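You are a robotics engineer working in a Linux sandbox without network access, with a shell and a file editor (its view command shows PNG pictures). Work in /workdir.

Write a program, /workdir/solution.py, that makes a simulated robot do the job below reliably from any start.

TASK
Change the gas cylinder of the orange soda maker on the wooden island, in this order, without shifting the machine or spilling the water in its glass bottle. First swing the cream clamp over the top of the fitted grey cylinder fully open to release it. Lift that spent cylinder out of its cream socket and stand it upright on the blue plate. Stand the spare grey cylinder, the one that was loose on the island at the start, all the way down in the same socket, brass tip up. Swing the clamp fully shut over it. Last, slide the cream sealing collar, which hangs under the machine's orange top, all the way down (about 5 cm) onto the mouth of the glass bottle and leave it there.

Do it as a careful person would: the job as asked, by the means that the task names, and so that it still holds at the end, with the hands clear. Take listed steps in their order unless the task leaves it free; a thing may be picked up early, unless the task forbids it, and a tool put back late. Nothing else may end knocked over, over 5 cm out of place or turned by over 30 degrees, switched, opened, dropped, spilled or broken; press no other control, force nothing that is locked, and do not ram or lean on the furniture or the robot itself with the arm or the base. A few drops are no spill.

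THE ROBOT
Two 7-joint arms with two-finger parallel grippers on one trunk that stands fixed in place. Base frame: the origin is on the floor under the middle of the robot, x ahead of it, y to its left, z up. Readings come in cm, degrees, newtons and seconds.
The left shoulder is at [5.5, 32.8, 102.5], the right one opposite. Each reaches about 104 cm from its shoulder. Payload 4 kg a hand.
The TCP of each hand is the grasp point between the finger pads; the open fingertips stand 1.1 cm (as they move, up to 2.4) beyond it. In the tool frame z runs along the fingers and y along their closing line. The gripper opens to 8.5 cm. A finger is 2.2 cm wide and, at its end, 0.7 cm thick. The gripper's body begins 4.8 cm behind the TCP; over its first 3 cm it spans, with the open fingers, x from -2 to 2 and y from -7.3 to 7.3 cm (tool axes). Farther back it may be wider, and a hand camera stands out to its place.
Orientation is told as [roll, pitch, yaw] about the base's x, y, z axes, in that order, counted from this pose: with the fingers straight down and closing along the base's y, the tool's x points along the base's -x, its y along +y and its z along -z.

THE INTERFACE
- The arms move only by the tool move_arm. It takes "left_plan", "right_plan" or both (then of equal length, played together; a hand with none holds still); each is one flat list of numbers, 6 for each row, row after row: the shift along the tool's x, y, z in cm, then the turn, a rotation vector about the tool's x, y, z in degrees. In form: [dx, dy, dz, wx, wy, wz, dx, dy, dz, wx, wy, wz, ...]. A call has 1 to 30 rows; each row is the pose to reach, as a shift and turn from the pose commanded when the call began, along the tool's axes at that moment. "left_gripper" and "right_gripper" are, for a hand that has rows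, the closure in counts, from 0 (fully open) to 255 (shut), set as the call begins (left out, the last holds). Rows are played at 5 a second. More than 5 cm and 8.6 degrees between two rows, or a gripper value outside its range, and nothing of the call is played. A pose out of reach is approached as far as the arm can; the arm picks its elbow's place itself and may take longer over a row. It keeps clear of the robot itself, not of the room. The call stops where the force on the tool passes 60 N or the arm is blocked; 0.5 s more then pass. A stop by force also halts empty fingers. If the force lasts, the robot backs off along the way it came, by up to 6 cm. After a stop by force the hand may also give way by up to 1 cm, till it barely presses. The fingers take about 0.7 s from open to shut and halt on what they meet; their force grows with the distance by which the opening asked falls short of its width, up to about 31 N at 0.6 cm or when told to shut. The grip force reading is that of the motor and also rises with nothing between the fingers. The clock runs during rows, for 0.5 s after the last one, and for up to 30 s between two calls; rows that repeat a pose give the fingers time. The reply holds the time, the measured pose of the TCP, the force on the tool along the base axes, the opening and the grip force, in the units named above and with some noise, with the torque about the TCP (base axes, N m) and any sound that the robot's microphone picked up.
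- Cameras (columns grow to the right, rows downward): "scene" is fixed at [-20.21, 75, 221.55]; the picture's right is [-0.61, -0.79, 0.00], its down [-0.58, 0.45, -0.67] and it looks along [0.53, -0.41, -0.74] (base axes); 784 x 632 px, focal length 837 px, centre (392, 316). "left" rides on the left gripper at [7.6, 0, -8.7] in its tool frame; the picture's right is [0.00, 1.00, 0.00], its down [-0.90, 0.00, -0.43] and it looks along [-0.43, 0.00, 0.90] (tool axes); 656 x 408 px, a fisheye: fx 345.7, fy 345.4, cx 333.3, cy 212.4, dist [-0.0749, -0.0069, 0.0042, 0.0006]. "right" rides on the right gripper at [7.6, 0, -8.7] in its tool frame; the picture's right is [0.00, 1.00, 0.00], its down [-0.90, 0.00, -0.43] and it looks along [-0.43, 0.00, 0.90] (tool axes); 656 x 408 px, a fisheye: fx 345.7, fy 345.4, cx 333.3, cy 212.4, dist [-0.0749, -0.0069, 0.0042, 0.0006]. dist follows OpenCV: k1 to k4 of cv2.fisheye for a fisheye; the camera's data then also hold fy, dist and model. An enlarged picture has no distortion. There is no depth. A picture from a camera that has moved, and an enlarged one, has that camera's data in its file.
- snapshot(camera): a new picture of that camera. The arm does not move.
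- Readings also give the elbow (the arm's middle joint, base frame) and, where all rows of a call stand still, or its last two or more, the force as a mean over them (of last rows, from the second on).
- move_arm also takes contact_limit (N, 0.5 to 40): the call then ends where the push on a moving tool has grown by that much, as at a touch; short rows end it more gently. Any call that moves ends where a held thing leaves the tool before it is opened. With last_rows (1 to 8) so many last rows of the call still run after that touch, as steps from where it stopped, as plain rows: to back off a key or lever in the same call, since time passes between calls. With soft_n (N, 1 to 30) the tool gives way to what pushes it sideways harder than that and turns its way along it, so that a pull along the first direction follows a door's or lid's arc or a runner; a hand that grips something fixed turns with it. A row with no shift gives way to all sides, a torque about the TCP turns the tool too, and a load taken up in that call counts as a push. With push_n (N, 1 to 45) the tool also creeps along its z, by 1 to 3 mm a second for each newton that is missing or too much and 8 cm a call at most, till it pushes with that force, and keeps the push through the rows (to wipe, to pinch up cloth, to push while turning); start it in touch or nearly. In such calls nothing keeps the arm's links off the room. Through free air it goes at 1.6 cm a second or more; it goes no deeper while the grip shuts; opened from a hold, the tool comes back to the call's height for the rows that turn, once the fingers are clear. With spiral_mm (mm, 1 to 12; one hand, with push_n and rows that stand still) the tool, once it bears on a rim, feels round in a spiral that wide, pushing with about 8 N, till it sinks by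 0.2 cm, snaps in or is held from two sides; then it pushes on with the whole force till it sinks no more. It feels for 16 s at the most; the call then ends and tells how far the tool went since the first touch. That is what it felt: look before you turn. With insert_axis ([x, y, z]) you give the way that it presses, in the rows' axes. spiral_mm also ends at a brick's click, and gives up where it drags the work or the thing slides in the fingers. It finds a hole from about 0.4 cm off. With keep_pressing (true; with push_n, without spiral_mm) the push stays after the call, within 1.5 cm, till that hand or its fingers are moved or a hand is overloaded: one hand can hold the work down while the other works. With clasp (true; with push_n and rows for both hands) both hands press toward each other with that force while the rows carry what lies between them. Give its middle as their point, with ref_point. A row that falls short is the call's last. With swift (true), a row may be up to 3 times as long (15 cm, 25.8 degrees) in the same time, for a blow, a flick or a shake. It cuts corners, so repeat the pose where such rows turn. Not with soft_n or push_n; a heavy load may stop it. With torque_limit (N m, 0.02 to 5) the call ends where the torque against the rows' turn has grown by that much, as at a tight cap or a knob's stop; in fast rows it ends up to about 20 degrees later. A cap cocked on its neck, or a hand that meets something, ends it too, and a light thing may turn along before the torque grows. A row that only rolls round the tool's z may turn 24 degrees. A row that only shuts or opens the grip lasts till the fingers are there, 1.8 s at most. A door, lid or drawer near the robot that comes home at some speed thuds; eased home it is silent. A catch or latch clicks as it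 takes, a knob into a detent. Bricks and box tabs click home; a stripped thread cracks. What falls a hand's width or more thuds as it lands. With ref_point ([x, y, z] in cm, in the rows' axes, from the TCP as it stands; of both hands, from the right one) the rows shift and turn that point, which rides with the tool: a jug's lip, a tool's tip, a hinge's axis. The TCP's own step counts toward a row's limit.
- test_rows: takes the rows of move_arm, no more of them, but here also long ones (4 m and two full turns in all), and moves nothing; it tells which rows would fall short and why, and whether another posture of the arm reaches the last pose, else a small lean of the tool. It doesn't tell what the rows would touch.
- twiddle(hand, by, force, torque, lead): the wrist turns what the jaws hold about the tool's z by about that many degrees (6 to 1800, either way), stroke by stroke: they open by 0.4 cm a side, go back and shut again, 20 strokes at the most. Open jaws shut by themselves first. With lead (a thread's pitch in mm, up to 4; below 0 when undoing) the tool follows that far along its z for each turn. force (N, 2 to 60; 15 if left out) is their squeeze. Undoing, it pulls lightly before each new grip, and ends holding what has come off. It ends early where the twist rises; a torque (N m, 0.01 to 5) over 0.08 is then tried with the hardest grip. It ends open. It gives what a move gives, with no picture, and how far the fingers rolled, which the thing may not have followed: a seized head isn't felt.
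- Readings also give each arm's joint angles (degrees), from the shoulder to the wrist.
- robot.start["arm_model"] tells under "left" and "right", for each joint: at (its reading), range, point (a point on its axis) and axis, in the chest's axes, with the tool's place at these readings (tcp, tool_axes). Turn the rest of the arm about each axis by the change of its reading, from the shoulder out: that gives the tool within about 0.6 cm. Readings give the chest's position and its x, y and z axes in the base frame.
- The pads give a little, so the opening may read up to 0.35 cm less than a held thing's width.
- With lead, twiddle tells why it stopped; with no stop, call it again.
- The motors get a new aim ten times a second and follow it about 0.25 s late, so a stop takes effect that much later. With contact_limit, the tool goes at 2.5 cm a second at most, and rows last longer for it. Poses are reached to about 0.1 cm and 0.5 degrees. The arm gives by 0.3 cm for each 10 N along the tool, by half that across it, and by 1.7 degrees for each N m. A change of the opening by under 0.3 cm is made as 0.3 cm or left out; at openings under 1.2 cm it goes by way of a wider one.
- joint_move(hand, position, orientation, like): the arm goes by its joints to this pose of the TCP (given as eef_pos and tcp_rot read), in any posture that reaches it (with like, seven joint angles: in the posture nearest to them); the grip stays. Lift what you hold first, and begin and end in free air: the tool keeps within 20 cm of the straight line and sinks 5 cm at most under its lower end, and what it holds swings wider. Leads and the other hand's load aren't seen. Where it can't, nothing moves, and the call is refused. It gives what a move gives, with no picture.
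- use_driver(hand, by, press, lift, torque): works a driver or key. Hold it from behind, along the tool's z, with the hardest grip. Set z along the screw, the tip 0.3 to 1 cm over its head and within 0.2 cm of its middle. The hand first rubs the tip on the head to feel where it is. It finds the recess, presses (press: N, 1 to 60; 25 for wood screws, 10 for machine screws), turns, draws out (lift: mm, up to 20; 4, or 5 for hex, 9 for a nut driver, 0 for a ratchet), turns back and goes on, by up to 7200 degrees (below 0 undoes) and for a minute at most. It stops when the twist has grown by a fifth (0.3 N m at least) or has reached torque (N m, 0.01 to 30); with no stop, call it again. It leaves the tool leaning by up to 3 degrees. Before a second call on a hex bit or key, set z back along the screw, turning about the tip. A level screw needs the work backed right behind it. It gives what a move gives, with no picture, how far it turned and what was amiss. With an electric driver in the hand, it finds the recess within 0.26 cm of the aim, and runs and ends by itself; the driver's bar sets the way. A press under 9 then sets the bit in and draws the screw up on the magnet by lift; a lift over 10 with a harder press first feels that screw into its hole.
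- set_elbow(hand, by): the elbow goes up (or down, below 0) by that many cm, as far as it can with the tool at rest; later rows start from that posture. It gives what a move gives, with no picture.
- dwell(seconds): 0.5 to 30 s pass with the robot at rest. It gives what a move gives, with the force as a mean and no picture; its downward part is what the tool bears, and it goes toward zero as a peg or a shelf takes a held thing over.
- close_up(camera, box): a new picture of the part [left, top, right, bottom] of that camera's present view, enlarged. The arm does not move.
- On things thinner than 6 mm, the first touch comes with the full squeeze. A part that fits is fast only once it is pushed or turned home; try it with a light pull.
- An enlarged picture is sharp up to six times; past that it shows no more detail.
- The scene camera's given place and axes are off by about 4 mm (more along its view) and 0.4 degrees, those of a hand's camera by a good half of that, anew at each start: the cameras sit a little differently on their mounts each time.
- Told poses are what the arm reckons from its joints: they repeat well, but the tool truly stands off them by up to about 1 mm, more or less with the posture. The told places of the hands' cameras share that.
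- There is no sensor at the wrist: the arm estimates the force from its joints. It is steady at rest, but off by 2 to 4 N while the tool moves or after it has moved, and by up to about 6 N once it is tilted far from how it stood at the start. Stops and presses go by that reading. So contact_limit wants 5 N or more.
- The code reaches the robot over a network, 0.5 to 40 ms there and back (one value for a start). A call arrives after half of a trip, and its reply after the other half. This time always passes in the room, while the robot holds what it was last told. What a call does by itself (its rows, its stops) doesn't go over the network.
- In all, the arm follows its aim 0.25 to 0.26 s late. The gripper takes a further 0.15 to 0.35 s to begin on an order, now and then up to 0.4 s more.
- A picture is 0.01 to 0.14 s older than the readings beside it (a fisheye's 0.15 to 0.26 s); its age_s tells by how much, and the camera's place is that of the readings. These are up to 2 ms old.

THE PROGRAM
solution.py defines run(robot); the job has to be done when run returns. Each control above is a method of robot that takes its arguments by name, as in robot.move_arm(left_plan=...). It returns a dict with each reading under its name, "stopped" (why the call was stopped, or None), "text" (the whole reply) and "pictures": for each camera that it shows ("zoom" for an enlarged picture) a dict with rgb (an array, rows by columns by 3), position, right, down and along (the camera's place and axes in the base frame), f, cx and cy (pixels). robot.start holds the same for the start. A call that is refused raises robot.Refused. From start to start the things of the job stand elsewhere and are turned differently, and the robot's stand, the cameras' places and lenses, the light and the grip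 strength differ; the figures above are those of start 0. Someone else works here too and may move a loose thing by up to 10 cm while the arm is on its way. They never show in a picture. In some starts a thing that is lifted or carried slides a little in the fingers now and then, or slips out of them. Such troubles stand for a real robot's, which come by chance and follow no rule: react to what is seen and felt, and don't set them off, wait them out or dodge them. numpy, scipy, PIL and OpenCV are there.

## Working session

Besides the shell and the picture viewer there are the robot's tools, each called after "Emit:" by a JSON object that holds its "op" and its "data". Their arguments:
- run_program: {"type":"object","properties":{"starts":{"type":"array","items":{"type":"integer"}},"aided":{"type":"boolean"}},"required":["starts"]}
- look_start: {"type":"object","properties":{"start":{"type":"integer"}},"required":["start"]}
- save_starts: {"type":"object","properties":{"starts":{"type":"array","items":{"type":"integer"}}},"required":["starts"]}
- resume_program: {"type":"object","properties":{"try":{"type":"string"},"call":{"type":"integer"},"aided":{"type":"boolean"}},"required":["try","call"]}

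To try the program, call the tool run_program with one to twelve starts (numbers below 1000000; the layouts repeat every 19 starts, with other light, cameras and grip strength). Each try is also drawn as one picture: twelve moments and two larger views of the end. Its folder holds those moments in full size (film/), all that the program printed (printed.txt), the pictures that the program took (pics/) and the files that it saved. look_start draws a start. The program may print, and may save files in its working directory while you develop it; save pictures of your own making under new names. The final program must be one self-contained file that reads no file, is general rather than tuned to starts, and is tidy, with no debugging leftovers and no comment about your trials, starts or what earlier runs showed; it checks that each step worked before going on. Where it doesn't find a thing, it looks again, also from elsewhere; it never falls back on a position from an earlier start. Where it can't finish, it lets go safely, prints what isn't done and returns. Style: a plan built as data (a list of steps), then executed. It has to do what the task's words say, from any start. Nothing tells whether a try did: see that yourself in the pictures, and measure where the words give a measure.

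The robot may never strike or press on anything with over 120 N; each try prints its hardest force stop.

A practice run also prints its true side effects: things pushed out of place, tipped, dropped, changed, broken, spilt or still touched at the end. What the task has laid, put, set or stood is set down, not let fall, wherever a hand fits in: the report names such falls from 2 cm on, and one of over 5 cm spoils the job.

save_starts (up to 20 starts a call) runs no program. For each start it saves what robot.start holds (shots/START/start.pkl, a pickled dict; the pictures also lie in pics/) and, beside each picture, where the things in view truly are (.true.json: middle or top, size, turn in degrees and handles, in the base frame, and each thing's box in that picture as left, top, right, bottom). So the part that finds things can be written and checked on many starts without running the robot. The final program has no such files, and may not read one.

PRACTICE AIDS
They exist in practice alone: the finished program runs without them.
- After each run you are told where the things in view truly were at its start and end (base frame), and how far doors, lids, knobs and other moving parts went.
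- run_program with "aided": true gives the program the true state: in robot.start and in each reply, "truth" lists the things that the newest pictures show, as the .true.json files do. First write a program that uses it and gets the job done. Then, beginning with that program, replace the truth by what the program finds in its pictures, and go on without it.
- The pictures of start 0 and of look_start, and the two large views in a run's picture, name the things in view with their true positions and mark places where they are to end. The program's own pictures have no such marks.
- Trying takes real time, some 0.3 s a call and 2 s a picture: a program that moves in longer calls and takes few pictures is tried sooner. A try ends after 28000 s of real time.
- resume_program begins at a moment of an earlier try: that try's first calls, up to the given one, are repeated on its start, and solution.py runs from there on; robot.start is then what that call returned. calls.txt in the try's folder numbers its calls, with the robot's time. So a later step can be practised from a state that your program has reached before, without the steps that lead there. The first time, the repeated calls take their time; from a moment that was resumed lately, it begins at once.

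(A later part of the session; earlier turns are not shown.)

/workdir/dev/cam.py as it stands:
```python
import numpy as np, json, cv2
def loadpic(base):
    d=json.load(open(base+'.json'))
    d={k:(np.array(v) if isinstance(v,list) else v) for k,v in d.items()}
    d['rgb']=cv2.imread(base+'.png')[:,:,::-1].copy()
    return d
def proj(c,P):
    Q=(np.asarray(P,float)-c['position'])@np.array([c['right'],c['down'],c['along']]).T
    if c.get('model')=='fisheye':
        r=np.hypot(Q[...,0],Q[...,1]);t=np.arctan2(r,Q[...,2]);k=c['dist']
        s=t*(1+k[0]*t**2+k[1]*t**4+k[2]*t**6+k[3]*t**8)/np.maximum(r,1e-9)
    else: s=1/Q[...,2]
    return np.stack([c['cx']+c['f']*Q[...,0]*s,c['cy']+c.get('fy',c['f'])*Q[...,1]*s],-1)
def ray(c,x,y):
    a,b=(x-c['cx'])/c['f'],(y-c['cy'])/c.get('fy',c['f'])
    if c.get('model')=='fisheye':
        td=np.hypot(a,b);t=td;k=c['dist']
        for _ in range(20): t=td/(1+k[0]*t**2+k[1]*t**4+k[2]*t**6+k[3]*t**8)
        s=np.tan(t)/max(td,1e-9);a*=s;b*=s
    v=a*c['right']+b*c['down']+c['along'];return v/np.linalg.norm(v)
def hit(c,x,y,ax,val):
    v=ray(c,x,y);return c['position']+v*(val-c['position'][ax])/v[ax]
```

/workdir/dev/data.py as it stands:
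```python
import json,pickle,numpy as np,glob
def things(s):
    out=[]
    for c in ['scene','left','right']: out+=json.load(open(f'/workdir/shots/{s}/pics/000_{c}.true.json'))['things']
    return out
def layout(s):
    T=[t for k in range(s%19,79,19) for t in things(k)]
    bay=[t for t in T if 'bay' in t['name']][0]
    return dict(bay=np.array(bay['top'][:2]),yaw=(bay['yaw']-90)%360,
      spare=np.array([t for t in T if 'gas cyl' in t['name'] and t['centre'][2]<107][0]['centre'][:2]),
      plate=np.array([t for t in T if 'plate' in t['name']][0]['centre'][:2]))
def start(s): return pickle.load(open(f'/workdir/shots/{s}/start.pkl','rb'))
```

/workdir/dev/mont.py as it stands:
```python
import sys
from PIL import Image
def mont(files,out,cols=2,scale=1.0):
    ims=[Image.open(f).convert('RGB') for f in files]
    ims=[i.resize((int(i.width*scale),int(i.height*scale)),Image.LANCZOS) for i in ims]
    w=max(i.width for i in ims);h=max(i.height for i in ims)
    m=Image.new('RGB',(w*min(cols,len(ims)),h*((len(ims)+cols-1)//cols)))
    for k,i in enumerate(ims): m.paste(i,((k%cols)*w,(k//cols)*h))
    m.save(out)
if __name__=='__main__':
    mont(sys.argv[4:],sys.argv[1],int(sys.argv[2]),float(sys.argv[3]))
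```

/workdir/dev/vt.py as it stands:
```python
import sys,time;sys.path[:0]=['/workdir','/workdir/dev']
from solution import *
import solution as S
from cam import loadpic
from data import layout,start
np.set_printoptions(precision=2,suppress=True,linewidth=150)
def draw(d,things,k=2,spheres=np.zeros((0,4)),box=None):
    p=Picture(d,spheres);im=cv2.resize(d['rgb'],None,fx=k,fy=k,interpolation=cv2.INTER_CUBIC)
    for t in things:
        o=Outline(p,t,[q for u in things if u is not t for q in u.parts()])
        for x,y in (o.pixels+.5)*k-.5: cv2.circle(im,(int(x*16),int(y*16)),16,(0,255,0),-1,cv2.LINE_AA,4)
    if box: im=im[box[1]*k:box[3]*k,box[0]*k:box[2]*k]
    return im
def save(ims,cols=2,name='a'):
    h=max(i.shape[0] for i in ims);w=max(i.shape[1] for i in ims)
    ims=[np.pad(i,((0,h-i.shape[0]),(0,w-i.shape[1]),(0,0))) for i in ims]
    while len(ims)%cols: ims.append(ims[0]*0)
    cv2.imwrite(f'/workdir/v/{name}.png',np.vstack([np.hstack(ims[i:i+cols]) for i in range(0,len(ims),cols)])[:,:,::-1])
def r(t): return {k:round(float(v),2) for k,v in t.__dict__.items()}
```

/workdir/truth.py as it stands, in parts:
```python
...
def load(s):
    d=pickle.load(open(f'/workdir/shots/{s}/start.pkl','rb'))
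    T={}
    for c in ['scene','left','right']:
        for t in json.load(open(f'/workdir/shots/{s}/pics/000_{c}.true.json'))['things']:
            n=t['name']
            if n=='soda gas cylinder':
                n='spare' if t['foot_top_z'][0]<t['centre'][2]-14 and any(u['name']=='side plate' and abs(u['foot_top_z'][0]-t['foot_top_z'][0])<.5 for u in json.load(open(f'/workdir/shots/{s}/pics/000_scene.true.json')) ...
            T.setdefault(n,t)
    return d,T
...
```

View /workdir/start0/pics/000_scene.png

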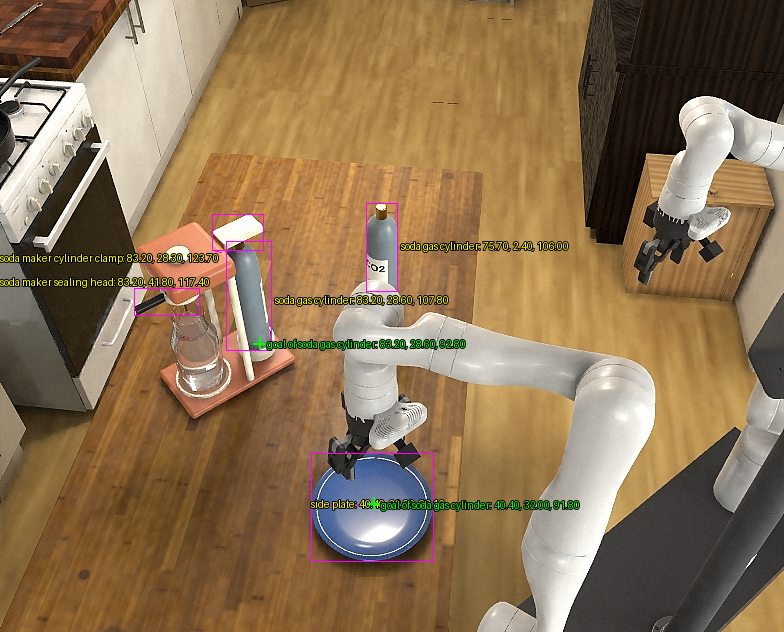

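```bash
cd /workdir; python3 -c "
import sys;sys.path[:0]=['dev']
from data import *
for s in range(19):
    L=layout(s);st=start(s);print(s,L['bay'],L['yaw'],L['spare'],L['plate'],np.round(st['pictures']['scene']['position']),st['chest position'])
print(st.keys())
import json;print(json.dumps(json.load(open('shots/0/pics/000_scene.true.json')))[:2500])
"; cat runs/007_start0/printed.txt | cut -c1-260 | head -120
```

```text
0 [83.2 28.6] 90.0 [75.7  2.4] [40.4 32. ] [-20.  75. 222.] [-0.02, 0.02, 102.48]
1 [71.4 19.6] 90.0 [76.8 -8.6] [30.8 49.7] [ 37. 107. 182.] [0.02, -0.03, 102.48]
2 [ 64.4 -24.9] 45.0 [ 49.1 -52.4] [57.7 22.8] [147. -59. 214.] [-0.0, 0.01, 102.47]
3 [71.7 33.5] 90.0 [65.7 13.9] [38.4 49.4] [ 48. 111. 173.] [0.0, -0.02, 102.49]
4 [ 54.3 -23.6] 45.0 [ 46.3 -40.7] [58.6 17.4] [120.  31. 182.] [-0.0, 0.01, 102.46]
5 [65.9 32.2] 90.0 [56.1 11.2] [19.3 52.8] [ 45. 111. 185.] [0.01, 0.0, 102.48]
6 [ 52.2 -38.6] 45.0 [ 42.7 -66.2] [48.6  2.1] [100. -51. 201.] [-0.01, 0.0, 102.47]
7 [60.8 30.2] 90.0 [58.3  6.1] [35.4 64.8] [ 32. 140. 217.] [0.0, -0.0, 102.49]
8 [ 64.4 -20.6] 45.0 [ 51.5 -45.3] [61.2 10.8] [ 93.  93. 193.] [0.01, 0.01, 102.47]
9 [ 69.4 -22.3] 45.0 [ 54.9 -27.3] [87.2 17.4] [106.  72. 182.] [-0.0, -0.01, 102.48]
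10 [75.5 15.5] 90.0 [ 74.1 -10. ] [34.9 33.2] [110.  38. 194.] [-0.01, -0.0, 102.48]
11 [84.7 20.5] 90.0 [75.6  5.4] [50.9 45.1] [ 11.  97. 178.] [-0.01, 0.02, 102.49]
12 [67.5 12.8] 90.0 [74.1 -6.4] [42.2 52. ] [ 82. 122. 214.] [0.01, -0.01, 102.48]
13 [86.1 26.1] 90.0 [79.   6.3] [67.5 59.6] [ -6.  70. 201.] [-0.01, 0.02, 102.48]
14 [63.1 36.7] 90.0 [68.5 23.3] [22.1 53.2] [ 64. 146. 190.] [-0.01, -0.01, 102.48]
15 [83.9 35.4] 90.0 [83.  10.2] [47.4 77.4] [-22.  90. 204.] [0.01, 0.0, 102.49]
16 [65.3 10.6] 90.0 [80.  -9.6] [35.9 42.3] [ 23. 101. 177.] [0.02, -0.02, 102.48]
17 [78.1 20. ] 90.0 [ 81.8 -11.1] [39.7 51.3] [106.  41. 215.] [-0.01, 0.01, 102.47]
18 [70.5 27.6] 90.0 [73.9 -3.6] [33.5 50.8] [ 53. 105. 184.] [0.0, 0.02, 102.47]
dict_keys(['stopped', 'text', 'time', 'left_eef_pos', 'left_tcp_rot', 'left_ft_force', 'left_torque', 'left_finger_gap', 'left_finger_force', 'left_joint angles', 'left_elbow', 'right_eef_pos', 'right_tcp_rot', 'right_ft_force', 'right_torque', 'right_finger_gap', 'right_finger_force', 'right_joint angles', 'right_elbow', 'chest position', 'chest axes', 'pictures', 'arm_model'])
{"time_s": 0.0, "things": [{"name": "soda maker cylinder clamp", "centre": [83.2, 28.3, 123.7], "handles": [[83.2, 25.0, 123.8]], "moves": "turns", "axis": [-1.0, 0.0, 0.0], "pivot": [83.2, 32.4, 124.5], "now": -0.0, "shut_open": [0.0, 100.0], "box": [212, 214, 263, 250]}, {"name": "soda gas cylinder", "centre": [83.2, 28.6, 107.8], "size": [6.0, 6.0, 30.0], "yaw": 0.0, "tilt": 0, "foot_top_z": [92.8, 122.8], "box": [226, 241, 271, 350]}, {"name": "side plate", "centre": [40.4, 32.0, 92.1], "size": [21.0, 21.0, 2.1], "yaw": 9.0, "tilt": 0, "foot_top_z": [91.0, 93.1], "box": [311, 453, 433, 561]}, {"name": "soda gas cylinder", "centre": [75.7, 2.4, 106.0], "size":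 [6.0, 6.0, 30.0], "yaw": -161.0, "tilt": 0, "foot_top_z": [91.0, 121.0], "box": [366, 203, 397, 291]}, {"name": "soda maker cylinder bay", "top": [83.2, 28.6, 92.8], "size": [6.5, 6.5], "yaw": -180.0}, {"name": "soda maker sealing head", "centre": [83.2, 41.8, 117.4], "handles": [[83.2, 47.3, 117.3]], "moves": "slides", "axis": [0.0, 0.0, -1.0], "now": 0.06, "shut_open": [0.0, 5.3], "box": [134, 288, 199, 315]}]}
jm 12.8 [ 65.7  22.1 128.5] F [1.3, 2.2, 0.5] T [-0.04, 0.35, -0.76] gap 8.51 0.0 [ 28.   6.  -0. 104. -81. -38.  71.] None []
    [('er clamp', -0.0, None), ('cylinder', [83.2, 28.6, 107.8], 0), ('de plate', [40.4, 32.0, 92.1], 0), ('cylinder', [75.7, 2.4, 106.0], 0), ('ing head', 0.06, None), ('da maker', [83.2, 35.5, 107.7], 0), ('a carafe', [83.2, 40.8, 101.9], 0)]
    [('er clamp', -0.0, None), ('cylinder', [83.2, 28.6, 107.8], 0), ('de plate', [40.4, 32.0, 92.1], 0), ('cylinder', [75.7, 2.4, 106.0], 0), ('ing head', 0.06, None), ('da maker', [83.2, 35.5, 107.7], 0), ('a carafe', [83.2, 40.8, 101.9], 0)]
under 16.4 [ 81.8  24.9 121.7] F [0.8, -0.3, 1.8] T [0.08, 0.53, -0.55] gap 0.0 22.6 [ 19.  27.   4.  88. -63. -27.  54.] None []
    [('er clamp', 0.0, None), ('cylinder', [83.2, 28.6, 107.8], 0), ('de plate', [40.4, 32.0, 92.1], 0), ('cylinder', [75.7, 2.4, 106.0], 0), ('ing head', 0.06, None), ('da maker', [83.2, 35.5, 107.7], 0), ('a carafe', [83.2, 40.8, 101.9], 0)]
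ph5 17.8 [ 81.7  24.8 122.6] F [1.1, -0.6, -0.8] T [0.02, 0.48, -0.73] gap 0.0 22.7 [ 19.  26.   5.  87. -67. -27.  57.] None []
ph10 19.1 [ 81.7  24.7 123.1] F [1.6, -0.1, -0.4] T [0.06, 0.25, -0.64] gap 0.0 21.7 [ 20.  26.   5.  86. -70. -26.  61.] None []
ph15 20.4 [ 81.7  24.6 123.7] F [1.0, -1.3, -0.4] T [0.05, 0.31, -0.64] gap 0.0 21.7 [ 20.  26.   5.  86. -70. -26.  61.] None []
ph20 21.7 [ 81.7  24.5 124.3] F [1.2, 0.5, 0.1] T [0.03, 0.31, -0.72] gap 0.0 22.8 [ 20.  26.   6.  85. -73. -26.  64.] None []
    [('er clamp', 19.8, None), ('cylinder', [83.2, 28.6, 107.8], 0), ('de plate', [40.4, 32.0, 92.1], 0), ('cylinder', [75.7, 2.4, 106.0], 0), ('ing head', 0.06, None), ('da maker', [83.2, 35.5, 107.7], 0), ('a carafe', [83.2, 40.8, 101.9], 0)]
ph30 23.3 [ 81.8  24.5 125.5] F [0.3, -0.4, -0.8] T [0.15, 0.17, -0.64] gap 0.0 21.9 [ 20.  25.   6.  83. -78. -24.  70.] None []
ph45 25.0 [ 81.8  24.9 127.4] F [2.1, -0.3, -0.7] T [0.01, 0.29, -0.59] gap 0.0 21.8 [ 20.  24.   6.  81. -83. -24.  75.] None []
ph60 26.9 [ 81.7  25.9 129.2] F [1.4, -0.6, -0.1] T [0.11, 0.41, -0.58] gap 0.0 22.2 [ 18.  23.   5.  79. -90. -22.  83.] None []
    [('er clamp', 58.0, None), ('cylinder', [83.2, 28.6, 107.8], 0), ('de plate', [40.4, 32.0, 92.1], 0), ('cylinder', [75.7, 2.4, 106.0], 0), ('ing head', 0.05, None), ('da maker', [83.2, 35.5, 107.7], 0), ('a carafe', [83.2, 40.8, 101.9], 0)]
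ph75 28.9 [ 81.7  27.3 130.7] F [1.3, -1.1, -0.6] T [0.08, 0.3, -0.5] gap 0.0 22.1 [ 16.  22.   5.  78. -93. -21.  88.] None []
ph90 30.8 [ 81.7  29.3 131.7] F [1.6, -0.4, 0.6] T [0.17, 0.43, -0.55] gap 0.0 22.3 [ 13.  22.   3.  76. -99. -20.  94.] None []
    [('er clamp', 100.0, None), ('cylinder', [83.2, 28.6, 107.8], 0), ('de plate', [40.4, 32.0, 92.1], 0), ('cylinder', [75.7, 2.4, 106.0], 0), ('ing head', 0.05, None), ('da maker', [83.2, 35.5, 107.7], 0), ('a carafe', [83.2, 40.8, 101.9], 0)]
ph95 32.1 [ 81.8  29.8 132. ] F [2.3, -0.4, 0.5] T [0.11, 0.41, -0.48] gap 0.0 22.6 [ 12.  21.   3.  77. -99. -19.  94.] None []
    [('er clamp', 100.0, None), ('cylinder', [83.2, 28.6, 107.8], 0), ('de plate', [40.4, 32.0, 92.1], 0), ('cylinder', [75.7, 2.4, 106.0], 0), ('ing head', 0.05, None), ('da maker', [83.2, 35.5, 107.7], 0), ('a carafe', [83.2, 40.8, 101.9], 0)]
ph100 33.5 [ 81.7  30.4 132.2] F [0.7, -0.3, 0.1] T [0.06, 0.34, -0.53] gap 0.0 22.0 [ 12.  21.   3.  77. -99. -18.  96.] None []
    [('er clamp', 100.0, None), ('cylinder', [83.2, 28.6, 107.8], 0), ('de plate', [40.4, 32.0, 92.1], 0), ('cylinder', [75.7, 2.4, 106.0], 0), ('ing head', 0.05, None), ('da maker', [83.2, 35.5, 107.7], 0), ('a carafe', [83.2, 40.8, 101.9], 0)]
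ph103 34.6 [ 81.8  30.6 132.4] F [1.4, -2.3, 1.1] T [0.1, 0.3, -0.54] gap 0.0 22.0 [  11.   21.    2.   76. -101.  -19.   97.] None []
    [('er clamp', 100.0, None), ('cylinder', [83.2, 28.6, 107.8], 0), ('de plate', [40.4, 32.0, 92.1], 0), ('cylinder', [75.7, 2.4, 106.0], 0), ('ing head', 0.05, None), ('da maker', [83.2, 35.5, 107.7], 0), ('a carafe', [83.2, 40.8, 101.9], 0)]
    [('er clamp', 100.0, None), ('cylinder', [83.2, 28.6, 107.8], 0), ('de plate', [40.4, 32.0, 92.1], 0), ('cylinder', [75.7, 2.4, 106.0], 0), ('ing head', 0.05, None), ('da maker', [83.2, 35.5, 107.7], 0), ('a carafe', [83.2, 40.8, 101.9], 0)]
pre 38.0 [ 71.4  17.9 120.9] F [-0.3, -1.5, 1.6] T [0.12, 0.47, -0.34] gap 8.47 0.1 [ 41.  40.   1.  76. -87. -82.  64.] None []
    [('er clamp', 100.0, None), ('cylinder', [83.2, 28.6, 107.8], 0), ('de plate', [40.4, 32.0, 92.1], 0), ('cylinder', [75.7, 2.4, 106.0], 0), ('ing head', 0.05, None), ('da maker', [83.2, 35.5, 107.7], 0), ('a carafe', [83.2, 40.8, 101.9], 0)]
    [('er clamp', 100.0, None), ('cylinder', [83.2, 28.6, 107.8], 0), ('de plate', [40.4, 32.0, 92.1], 0), ('cylinder', [75.7, 2.4, 106.0], 0), ('ing head', 0.05, None), ('da maker', [83.2, 35.5, 107.7], 0), ('a carafe', [83.2, 40.8, 101.9], 0)]
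at 42.3 [ 83.2  28.6 112.9] F [-0.8, -1.7, 0.3] T [0.17, 0.3, -0.26] gap 8.47 0.1 [ 27.  51.   5.  70. -80. -68.  57.] None []
    [('er clamp', 100.0, None), ('cylinder', [83.2, 28.6, 107.8], 0), ('de plate', [40.4, 32.0, 92.1], 0), ('cylinder', [75.7, 2.4, 106.0], 0), ('ing head', 0.05, None), ('da maker', [83.2, 35.5, 107.7], 0), ('a carafe', [83.2, 40.8, 101.9], 0)]
grip 44.4 [ 83.2  28.6 112.9] F [-1.3, -1.7, 1.8] T [0.12, 0.17, -0.33] gap 5.97 30.9 [ 27.  51.   5.  70. -80. -68.  56.] None []
    [('er clamp', 100.0, None), ('cylinder', [83.2, 28.6, 107.8], 0), ('de plate', [40.4, 32.0, 92.1], 0), ('cylinder', [75.7, 2.4, 106.0], 0), ('ing head', 0.05, None), ('da maker', [83.2, 35.5, 107.7], 0), ('a carafe', [83.2, 40.8, 101.9], 0)]
lift 47.9 [ 83.2  28.6 117.3] F [0.1, -0.7, -11.9] T [0.12, 0.24, -0.38] gap 5.97 30.7 [ 27.  48.   4.  68. -82. -67.  63.] None []
    [('er clamp', 100.0, None), ('cylinder', [83.2, 28.7, 112.2], 0), ('de plate', [40.4, 32.0, 92.1], 0), ('cylinder', [75.7, 2.4, 106.0], 0), ('ing head', 0.05, None), ('da maker', [83.2, 35.5, 107.7], 0), ('a carafe', [83.2, 40.8, 101.9], 0)]
out 49.9 [ 75.8  21.9 117.3] F [1.6, -1.0, -12.3] T [0.23, 0.19, -0.05] gap 5.97 30.9 [ 36.  44.   3.  76. -84. -76.  60.] None []
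over 56.4 [ 40.4  31.9 114.6] F [-0.8, -1.8, -10.5] T [0.07, 0.16, -0.06] gap 5.93 29.6 [  58.   32.   16.  107. -122. -107.   39.] None []
    [('er clamp', 100.0, None), ('cylinder', [40.5, 31.8, 109.2], 0), ('de plate', [40.4, 32.0, 92.1], 0), ('cylinder', [75.7, 2.4, 106.0], 0), ('ing head', 0.05, None), ('da maker', [83.2, 35.5, 107.7], 0)]
rest 57.5 [ 40.4  32.1 114.8] F [-1.1, -2.3, -11.6] T [0.18, 0.07, -0.18] gap 5.93 29.8 [  58.   32.   16.  107. -122. -107.   39.] None []
down 61.5 [ 40.4  32.  111.9] F [0.3, -2.7, -10.7] T [0.24, 0.17, 0.09] gap 5.93 29.8 [  58.   35.   16.  109. -124. -104.   36.] stopped in row 17 (left hand): the force on the tool changed by as much as was asked; the commanded pose now lies on the row's lin
    [('er clamp', 100.0, None), ('cylinder', [40.4, 31.9, 106.5], 0), ('de plate', [40.4, 32.0, 92.1], 0), ('cylinder', [75.7, 2.4, 106.0], 0), ('ing head', 0.05, None), ('da maker', [83.2, 35.5, 107.7], 0)]
open 64.0 [ 40.4  32.  111.9] F [-0.2, -2.1, 0.2] T [0.16, 0.17, -0.01] gap 8.51 0.2 [  58.   35.   16.  109. -124. -104.   36.] None []
    [('er clamp', 100.0, None), ('cylinder', [40.5, 31.9, 106.5], 0), ('de plate', [40.4, 32.0, 92.1], 0), ('cylinder', [75.7, 2.4, 106.0], 0), ('ing head', 0.05, None), ('da maker', [83.2, 35.5, 107.7], 0)]
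back 65.4 [ 38.7  23.1 111.9] F [-1.4, -1.2, -0.2] T [0.22, 0.26, -0.18] gap 8.51 0.1 [  71.   42.   24.   97. -132. -109.   43.] None []
    [('er clamp', 100.0, None), ('cylinder', [40.5, 31.9, 106.5], 0), ('de plate', [40.4, 32.0, 92.1], 0), ('cylinder', [75.7, 2.4, 106.0], 0), ('ing head', 0.05, None)]
pre 69.1 [ 65.6   3.1 111.2] F [1.2, -0.2, -0.2] T [0.1, 0.16, -0.76] gap 8.51 0.0 [ 59.  34.  22. 116. -42. -57.  11.] None []
    [('er clamp', 100.0, None), ('cylinder', [40.5, 31.9, 106.5], 0), ('de plate', [40.4, 32.0, 92.1], 0), ('cylinder', [75.7, 2.4, 106.0], 0), ('ing head', 0.05, None), ('da maker', [83.2, 35.5, 107.7], 0), ('a carafe', [83.2, 40.8, 101.9], 0)]
at 72.0 [ 75.8   2.5 111. ] F [1.3, -1.1, 0.8] T [-0.05, 0.41, -0.58] gap 8.51 0.1 [ 50.  42.  23.  99. -37. -48.  10.] None []
    [('er clamp', 100.0, None), ('cylinder', [40.5, 31.9, 106.5], 0), ('de plate', [40.4, 32.0, 92.1], 0), ('cylinder', [75.7, 2.4, 106.0], 0), ('ing head', 0.05, None), ('da maker', [83.2, 35.5, 107.7], 0), ('a carafe', [83.2, 40.8, 101.9], 0)]
grip 74.2 [ 75.7   2.4 111. ] F [0.1, 0.0, 0.8] T [0.09, 0.49, -0.78] gap 5.97 30.5 [ 50.  41.  23.  99. -37. -47.  11.] None []
    [('er clamp', 100.0, None), ('cylinder', [40.5, 31.9, 106.5], 0), ('de plate', [40.4, 32.0, 92.1], 0), ('cylinder', [75.7, 2.4, 106.0], 0), ('ing head', 0.05, None), ('da maker', [83.2, 35.5, 107.7], 0), ('a carafe', [83.2, 40.8, 101.9], 0)]
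lift 76.4 [ 75.7   2.3 113.4] F [1.6, -2.1, 2.5] T [-0.05, 0.26, -0.92] gap 5.97 31.0 [ 51.  39.  24.  98. -39. -45.  13.] None []
    [('er clamp', 100.0, None), ('cylinder', [40.5, 31.9, 106.5], 0), ('de plate', [40.4, 32.0, 92.1], 0), ('cylinder', [75.7, 2.2, 106.0], 0), ('ing head', 0.05, None), ('da maker', [83.2, 35.5, 107.7], 0), ('a carafe', [83.2, 40.8, 101.9], 0)]
over 83.4 [ 83.2  28.6 117.3] F [-0.5, -2.3, -11.5] T [0.24, 0.05, -0.21] gap 5.97 29.4 [ 41.  51.  34.  69. -99. -52.  62.] None []
    [('er clamp', 100.0, None), ('cylinder', [40.5, 31.9, 106.5], 0), ('de plate', [40.4, 32.0, 92.1], 0), ('cylinder', [81.4, 27.1, 110.2], 18), ('ing head', 0.05, None), ('da maker', [83.2, 35.5, 107.7], 0), ('a carafe', [83.2, 40.8, 101.9], 0)]
down 87.1 [ 83.2  28.6 115. ] F [0.2, -0.8, -6.1] T [0.0, 0.33, -0.25] gap 5.97 29.9 [ 41.  52.  33.  70. -99. -52.  59.] stopped in row 16 (left hand): the force on the tool changed by as much as was asked; the commanded pose now lies on the row's line, as fa
    [('er clamp', 100.0, None), ('cylinder', [40.5, 31.9, 106.5], 0), ('de plate', [40.4, 32.0, 92.1], 0), ('cylinder', [81.3, 26.9, 107.9], 20), ('ing head', 0.05, None), ('da maker', [83.2, 35.5, 107.7], 0), ('a carafe', [83.2, 40.8, 101.9], 0)]
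open 90.6 [ 83.2  28.6 114.9] F [1.2, -1.6, 0.9] T [0.02, 0.42, -0.1] gap 8.47 0.0 [ 41.  52.  34.  70. -98. -53.  59.] None ['heard: thud']
    [('er clamp', 100.0, None), ('cylinder', [40.5, 31.9, 106.5], 0), ('de plate', [40.4, 32.0, 92.1], 0), ('cylinder', [165.3, -50.2, 3.0], 90), ('ing head', 0.05, None), ('da maker', [83.3, 35.4, 107.7], 0), ('a carafe', [83.3, 40.6, 101.9], 0)]
back 92.0 [ 75.   21.3 114.9] F [0.4, -0.6, 1.0] T [0.07, 0.42, -0.27] gap 8.47 0.0 [ 52.  48.  32.  79. -99. -62.  56.] None []
    [('er clamp', 100.0, None), ('cylinder', [40.5, 31.9, 106.5], 0), ('de plate', [40.4, 32.0, 92.1], 0), ('cylinder', [200.1, -75.9, 3.0], 90), ('ing head', 0.05, None), ('da maker', [83.3, 35.4, 107.7], 0), ('a carafe', [83.3, 40.6, 101.9], 0)]
    [('er clamp', 100.0, None), ('cylinder', [40.5, 31.9, 106.5], 0), ('de plate', [40.4, 32.0, 92.1], 0), ('cylinder', [241.1, -106.0, 3.0], 90), ('ing head', 0.05, None), ('da maker', [83.3, 35.4, 107.7], 0), ('a carafe', [83.3, 40.6, 101.9], 0)]
behind 99.7 [ 81.8  35.8 131.2] F [1.6, 1.1, 0.7] T [0.0, 0.34, -0.91] gap 0.0 22.2 [  40.   34.   76.   82. -106.   35.   77.] None []
ph90 101.6 [ 81.7  33.7 131.9] F [1.1, 1.5, 0.9] T [0.12, 0.41, -0.77] gap 0.0 22.3 [  43.   34.   78.   81. -104.   34.   74.] None []
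ph75 103.3 [ 81.8  31.9 131.8] F [1.4, 0.7, 0.8] T [-0.05, 0.48, -0.87] gap 0.0 22.3 [  45.   34.   78.   81. -102.   32.   71.] None []
ph60 105.0 [ 81.7  30.3 131.7] F [1.3, 1.1, 1.4] T [0.1, 0.46, -0.79] gap 0.0 22.5 [  47.   34.   78.   81. -101.   30.   70.] None []
    [('er clamp', 62.5, None), ('cylinder', [40.5, 31.9, 106.5], 0), ('de plate', [40.4, 32.0, 92.1], 0), ('cylinder', [241.1, -106.0, 3.0], 90), ('ing head', 0.05, None), ('da maker', [83.3, 35.4, 107.7], 0), ('a carafe', [83.3, 40.6, 101.9], 0)]
ph45 106.8 [ 81.7  28.7 130.9] F [2.3, 0.0, 0.1] T [-0.01, 0.27, -0.81] gap 0.0 23.1 [  49.   35.   78.   82. -103.   28.   72.] None []
ph30 108.7 [ 81.7  27.1 129.6] F [2.6, 0.1, 0.1] T [0.0, 0.25, -0.74] gap 0.0 22.9 [  51.   36.   79.   84. -106.   28.   73.] None []
ph20 110.2 [ 81.7  26.4 128.5] F [1.1, 0.8, 0.6] T [-0.02, 0.33, -0.83] gap 0.0 23.1 [  52.   37.   79.   85. -109.   27.   76.] None []
    [('er clamp', 21.2, None), ('cylinder', [40.5, 31.9, 106.5], 0), ('de plate', [40.4, 32.0, 92.1], 0), ('cylinder', [241.1, -106.0, 3.0], 90), ('ing head', 0.05, None), ('da maker', [83.3, 35.4, 107.7], 0), ('a carafe', [83.3, 40.6, 101.9], 0)]
ph15 111.6 [ 81.7  26.  127.9] F [1.1, 0.2, 2.0] T [-0.04, 0.47, -0.63] gap 0.0 22.7 [  53.   38.   79.   86. -111.   26.   76.] None []
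ph10 112.9 [ 81.8  25.8 127.3] F [0.9, 1.4, 1.3] T [0.14, 0.48, -0.84] gap 0.0 23.3 [  53.   38.   79.   86. -112.   27.   77.] None []
ph5 114.2 [ 81.7  25.5 126.6] F [2.2, 0.4, 0.9] T [-0.08, 0.41, -0.66] gap 0.0 22.9 [  54.   40.   80.   87. -115.   27.   80.] None []
    [('er clamp', 2.5, None), ('cylinder', [40.5, 31.9, 106.5], 0), ('de plate', [40.4, 32.0, 92.1], 0), ('cylinder', [241.1, -106.0, 3.0], 90), ('ing head', 0.05, None), ('da maker', [83.3, 35.4, 107.7], 0), ('a carafe', [83.3, 40.6, 101.9], 0)]
ph2 115.3 [ 81.8  25.4 126.2] F [1.5, -0.7, 3.2] T [-0.01, 0.41, -0.75] gap 0.0 23.0 [  53.   40.   80.   88. -117.   28.   81.] None []
    [('er clamp', 2.0, None), ('cylinder', [40.5, 31.9, 106.5], 0), ('de plate', [40.4, 32.0, 92.1], 0), ('cylinder', [241.1, -106.0, 3.0], 90), ('ing head', 0.05, None), ('da maker', [83.3, 35.4, 107.7], 0), ('a carafe', [83.3, 40.6, 101.9], 0)]
ph0 116.5 [ 81.7  25.4 126. ] F [2.0, -1.0, 6.1] T [0.03, 0.46, -0.72] gap 0.0 20.8 [  54.   40.   80.   88. -117.   28.   81.] None ['heard: click']
    [('er clamp', 0.2, None), ('cylinder', [40.5, 31.9, 106.5], 0), ('de plate', [40.4, 32.0, 92.1], 0), ('cylinder', [241.1, -106.0, 3.0], 90), ('ing head', 0.04, None), ('da maker', [83.3, 35.4, 107.7], 0), ('a carafe', [83.3, 40.6, 101.9], 0)]
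ph-2 117.6 [ 81.7  25.4 126. ] F [2.6, -0.5, 10.3] T [0.01, 0.35, -0.88] gap 0.0 20.3 [  54.   41.   81.   88. -118.   28.   82.] None []
    [('er clamp', -0.0, None), ('cylinder', [40.5, 31.9, 106.5], 0), ('de plate', [40.4, 32.0, 92.1], 0), ('cylinder', [241.1, -106.0, 3.0], 90), ('ing head', 0.04, None), ('da maker', [83.3, 35.4, 107.7], 0), ('a carafe', [83.3, 40.6, 101.9], 0)]
    [('er clamp', -0.0, None), ('cylinder', [40.5, 31.9, 106.5], 0), ('de plate', [40.4, 32.0, 92.1], 0), ('cylinder', [241.1, -106.0, 3.0], 90), ('ing head', 0.04, None), ('da maker', [83.3, 35.4, 107.7], 0), ('a carafe', [83.3, 40.6, 101.9], 0)]
pre 123.5 [ 71.3  53.6 128.7] F [1.8, 0.4, 0.0] T [0.03, 0.29, -0.84] gap 0.0 22.6 [ -10.   36.   62.   64. -101.   90.   84.] None []
    [('er clamp', -0.0, None), ('cylinder', [40.5, 31.9, 106.5], 0), ('de plate', [40.4, 32.0, 92.1], 0), ('cylinder', [241.1, -106.0, 3.0], 90), ('ing head', 0.04, None), ('da maker', [83.3, 35.4, 107.7], 0), ('a carafe', [83.3, 40.6, 101.9], 0)]
over 127.8 [ 82.3  48.4 120.2] F [1.4, 0.8, 0.0] T [-0.14, 0.22, -0.75] gap 0.0 22.4 [  -4.   46.   59.   62. -108.   78.   86.] None []
    [('er clamp', -0.0, None), ('cylinder', [40.5, 31.9, 106.5], 0), ('de plate', [40.4, 32.0, 92.1], 0), ('cylinder', [241.1, -106.0, 3.0], 90), ('ing head', 0.04, None), ('da maker', [83.3, 35.4, 107.7], 0), ('a carafe', [83.3, 40.6, 101.9], 0)]
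h119 129.3 [ 82.4  48.4 119.8] F [1.8, 1.3, 5.3] T [-0.09, 0.13, -0.74] gap 0.0 22.5 [  -4.   46.   58.   63. -108.   78.   87.] None []
h118 131.0 [ 82.3  48.4 118.8] F [5.0, 2.4, 10.7] T [-0.07, 0.17, -0.77] gap 0.0 22.8 [  -3.   46.   58.   65. -109.   78.   90.] None []
h117 132.8 [ 82.3  48.4 117.3] F [6.2, 5.0, 10.0] T [-0.17, -0.03, -0.89] gap 0.0 23.1 [  -4.   47.   57.   65. -109.   78.   90.] None []
h116 134.3 [ 82.4  48.4 116.3] F [5.9, 4.0, 9.8] T [-0.12, -0.03, -0.83] gap 0.0 22.8 [  -3.   47.   57.   67. -109.   78.   92.] None []
h115 135.8 [ 82.3  48.3 115.2] F [8.0, 4.6, 9.5] T [-0.07, 0.15, -0.76] gap 0.0 22.9 [  -3.   48.   58.   68. -110.   78.   94.] None []
    [('er clamp', -0.0, None), ('cylinder', [40.5, 31.9, 106.5], 0), ('de plate', [40.4, 32.0, 92.1], 0), ('cylinder', [241.1, -106.0, 3.0], 90), ('ing head', 4.67, None), ('da maker', [83.3, 35.4, 107.7], 0), ('a carafe', [83.3, 40.6, 101.9], 0)]
h114.4 137.2 [ 82.4  48.3 114.7] F [6.6, 5.0, 10.0] T [-0.05, 0.25, -0.85] gap 0.0 22.9 [  -3.   49.   57.   69. -111.   78.   94.] None ['heard: click']
    [('er clamp', -0.0, None), ('cylinder', [40.5, 31.9, 106.5], 0), ('de plate', [40.4, 32.0, 92.1], 0), ('cylinder', [241.1, -106.0, 3.0], 90), ('ing head', 5.22, None), ('da maker', [83.3, 35.4, 107.7], 0), ('a carafe', [83.3, 40.6, 101.9], 0)]
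h114 138.3 [ 82.4  48.3 114.6] F [9.2, 5.6, 12.2] T [0.06, 0.21, -0.82] gap 0.0 22.4 [  -3.   49.   57.   69. -111.   78.   95.] None []
    [('er clamp', -0.0, None), ('cylinder', [40.5, 31.9, 106.5], 0), ('de plate', [40.4, 32.0, 92.1], 0), ('cylinder', [241.1, -106.0, 3.0], 90), ('ing head', 5.3, None), ('da maker', [83.3, 35.4, 107.7], 0), ('a carafe', [83.3, 40.6, 101.9], 0)]
h113.7 139.6 [ 82.4  48.3 114.6] F [11.1, 6.6, 16.6] T [0.02, -0.03, -0.8] gap 0.0 22.7 [  -3.   49.   57.   69. -111.   78.   95.] None []
    [('er clamp', -0.0, None), ('cylinder', [40.5, 31.9, 106.5], 0), ('de plate', [40.4, 32.0, 92.1], 0), ('cylinder', [241.1, -106.0, 3.0], 90), ('ing head', 5.3, None), ('da maker', [83.3, 35.4, 107.7], 0), ('a carafe', [83.3, 40.6, 101.9], 0)]
    [('er clamp', -0.0, None), ('cylinder', [40.5, 31.9, 106.5], 0), ('de plate', [40.4, 32.0, 92.1], 0), ('cylinder', [241.1, -106.0, 3.0], 90), ('ing head', 5.3, None), ('da maker', [83.3, 35.4, 107.7], 0), ('a carafe', [83.3, 40.6, 101.9], 0)]
    [('er clamp', -0.0, None), ('cylinder', [40.5, 31.9, 106.5], 0), ('de plate', [40.4, 32.0, 92.1], 0), ('cylinder', [241.1, -106.0, 3.0], 90), ('ing head', 5.3, None), ('da maker', [83.3, 35.4, 107.7], 0), ('a carafe', [83.3, 40.6, 101.9], 0)]
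```

```bash
cd /workdir; python3 -c "
import sys;sys.path[:0]=['dev']
from data import *
for s in [0,1,2,5,23,44,77]:
    st=start(s);print(s,st['left_eef_pos'],st['left_joint angles'],st['right_eef_pos'],st['right_joint angles'])
print(st['arm_model']['left']['range'],st['arm_model']['right']['range'])
print(st['text'])
print({k:(v if k!='rgb' else v.shape) for k,v in st['pictures']['left'].items()})
"; head -30 runs/007_start0/calls.txt | cut -c1-200; grep -h stopped runs/00[78]*/printed.txt | cut -c100-700 | sort | uniq | head
```

```text
0 [37.39, 33.53, 112.91] [-109.5, -21.7, -76.6, 89.9, -21.2, 94.9, -148.0] [37.32, -33.55, 112.91] [116.8, -42.0, 60.0, 92.8, 37.4, 107.4, 128.2]
1 [37.4, 33.5, 112.93] [-109.5, -21.7, -76.6, 89.9, -21.2, 94.9, -148.0] [37.37, -33.57, 112.9] [116.9, -42.1, 60.1, 92.8, 37.5, 107.4, 128.2]
2 [37.36, 33.52, 112.95] [101.1, -24.0, 72.1, 92.8, 22.9, 94.5, 151.4] [37.32, -33.53, 112.89] [-70.4, 25.1, -101.6, 89.9, 24.7, 95.0, 149.9]
5 [37.34, 33.54, 112.91] [108.1, -32.1, 67.3, 92.8, 29.7, 99.3, 141.0] [37.35, -33.53, 112.92] [116.9, -42.0, 60.0, 92.7, 37.4, 107.4, 128.2]
23 [37.35, 33.55, 112.95] [-106.6, -14.7, -83.4, 89.8, -14.6, 91.9, -157.1] [37.39, -33.55, 112.91] [-109.7, -22.0, -76.3, 89.9, -21.5, 95.1, -147.6]
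44 [37.41, 33.59, 112.96] [-108.9, -20.2, -77.8, 89.8, -19.9, 94.2, -149.7] [37.38, -33.57, 112.91] [104.3, -27.7, 70.1, 92.9, 26.1, 96.5, 146.7]
77 [37.39, 33.54, 112.93] [-109.5, -21.7, -76.6, 89.8, -21.1, 95.0, -148.0] [37.38, -33.52, 112.92] [116.9, -42.0, 60.0, 92.8, 37.5, 107.3, 128.1]
[[-175.0, 175.0], [-126.0, 126.0], [-175.0, 175.0], [2.0, 145.0], [-175.0, 175.0], [-117.0, 117.0], [-175.0, 175.0]] [[-175.0, 175.0], [-126.0, 126.0], [-175.0, 175.0], [2.0, 145.0], [-175.0, 175.0], [-117.0, 117.0], [-175.0, 175.0]]
time: 0.0
left_eef_pos: [37.39, 33.54, 112.93]
left_tcp_rot: [0.0, -0.1, 0.0]
left_ft_force: [0.0, 0.0, 0.0]
left_torque: [0.0, 0.0, 0.0]
left_finger_gap: 8.53
left_finger_force: 0.1
left_joint angles: [-109.5, -21.7, -76.6, 89.8, -21.1, 95.0, -148.0]
left_elbow: [10.39, 17.51, 141.39]
right_eef_pos: [37.38, -33.52, 112.92]
right_tcp_rot: [-0.1, -0.1, 0.1]
right_ft_force: [0.0, 0.0, 0.0]
right_torque: [0.0, 0.0, 0.0]
right_finger_gap: 8.53
right_finger_force: 0.1
right_joint angles: [116.9, -42.0, 60.0, 92.8, 37.5, 107.3, 128.1]
right_elbow: [19.29, -57.3, 134.1]
chest position: [0.0, -0.02, 102.5]
chest axes: [[1.0, 0.0, 0.0], [0.0, 1.0, 0.0], [0.0, 0.0, 1.0]]
{'position': array([ 29.85,  33.57, 121.59]), 'right': array([0.0021, 1.    , 0.0018]), 'down': array([ 0.9024, -0.0027,  0.4311]), 'along': array([ 4.310e-01,  8.000e-04, -9.024e-01]), 'f': 345.7, 'cx': 333.3, 'cy': 212.4, 'fy': 345.4, 'dist': array([-0.0749, -0.0069,  0.0042,  0.0006]), 'model': 'fisheye', 'age_s': 0.195, 'rgb': (408, 656, 3)}
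1 1.0 s move_arm
2 12.8 s joint_move
3 12.8 s snapshot
4 14.3 s move_arm
5 14.3 s snapshot
6 16.4 s move_arm
7 16.5 s snapshot
8 17.8 s move_arm
9 19.1 s move_arm
10 20.4 s move_arm
11 21.7 s move_arm
12 21.7 s snapshot
13 23.3 s move_arm
14 25.0 s move_arm
15 26.9 s move_arm
16 26.9 s snapshot
17 28.9 s move_arm
18 30.8 s move_arm
19 30.8 s snapshot
20 32.1 s move_arm
21 32.1 s snapshot
22 33.5 s move_arm
23 33.5 s snapshot
24 34.6 s move_arm
25 34.6 s snapshot
26 36.1 s move_arm
27 36.2 s snapshot
28 38.0 s move_arm
29 38.0 s snapshot
30 39.5 s move_arm
  16.  109. -124. -104.   36.] stopped in row 17 (left hand): the force on the tool changed by as much as was asked; the commanded pose now lies on the row's line, as far along as the tool got ["stopped in row 17 (left hand): the force on the tool changed by as much as was asked; the commanded pose now lies on the row's line, as far along as the tool got"]
 31.2 ["stopped in row 24 (left hand): the force on the tool changed by as much as was asked; the commande
 33.4 ["stopped in row 23 (left hand): the force on the tool changed by as much as was asked; the commande
 38.5 ["stopped in row 23 (left hand): the force on the tool changed by as much as was asked; the commande
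 41.2 ["stopped in row 24 (left hand): the force on the tool changed by as much as was asked; the commande
.  70. -99. -52.  59.] stopped in row 16 (left hand): the force on the tool changed by as much as was asked; the commanded pose now lies on the row's line, as far along as the tool got ["stopped in row 16 (left hand): the force on the tool changed by as much as was asked; the commanded pose now lies on the row's line, as far along as the tool got"]
.04 38.3 ['stopped in row 4 (left hand): the held thing left the tool; the commanded pose is now the measured
1 41.6 ["stopped in row 24 (left hand): the force on the tool changed by as much as was asked; the commande
1.1 ["stopped in row 24 (left hand): the force on the tool changed by as much as was asked; the commande
1.7 ["stopped in row 22 (left hand): the force on the tool changed by as much as was asked; the commande
```

```bash
cd /workdir; python3 dev/mont.py v/a.png 5 0.5 $(for s in $(seq 0 18); do echo shots/$s/pics/000_scene.png; done)
```

```text
(no output)
```

View /workdir/v/a.png

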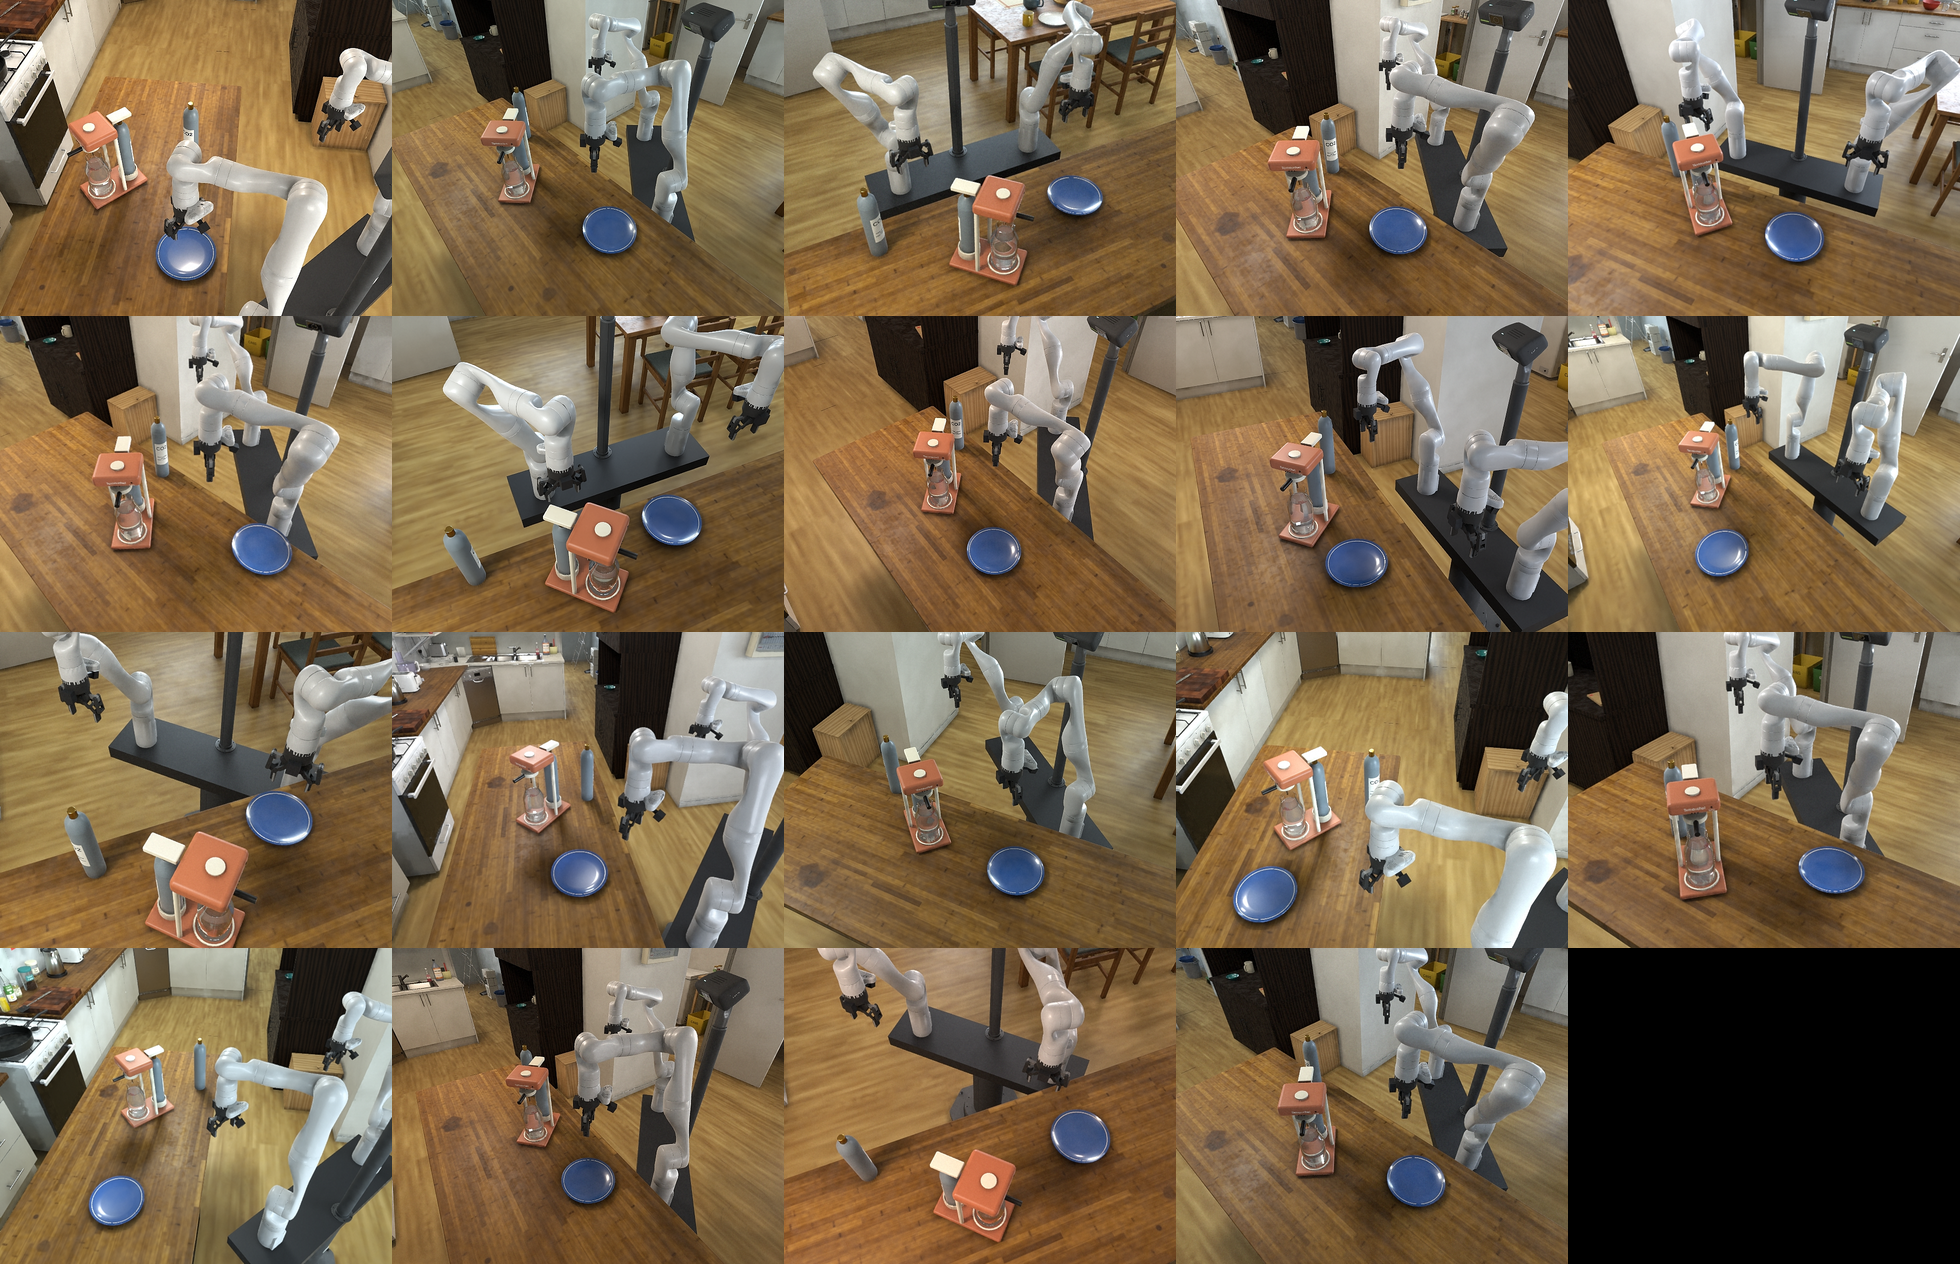

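```bash
cd /workdir; cat > dev/t.py <<'E'
from vt import *
from cam import proj
ims=[]
for s in [11,1,15,16,9,12]:
    d=loadpic(f'/workdir/shots/{s}/pics/000_scene');im=d['rgb'].copy()
    for x in range(-100,101,50):
        for y in range(-200,1,50):
            P=np.array([x,y,0.])
            if (P-d['position'])@d['along']>0:
                p=proj(d,P).astype(int);cv2.circle(im,tuple(p),3,(255,0,0),-1);cv2.putText(im,f'{x},{y}',tuple(p+3),0,.38,(0,255,0),1)
    ims.append(im[:420,200:])
save(ims,3)
E
cd dev; python3 t.py
```

```text
(no output)
```

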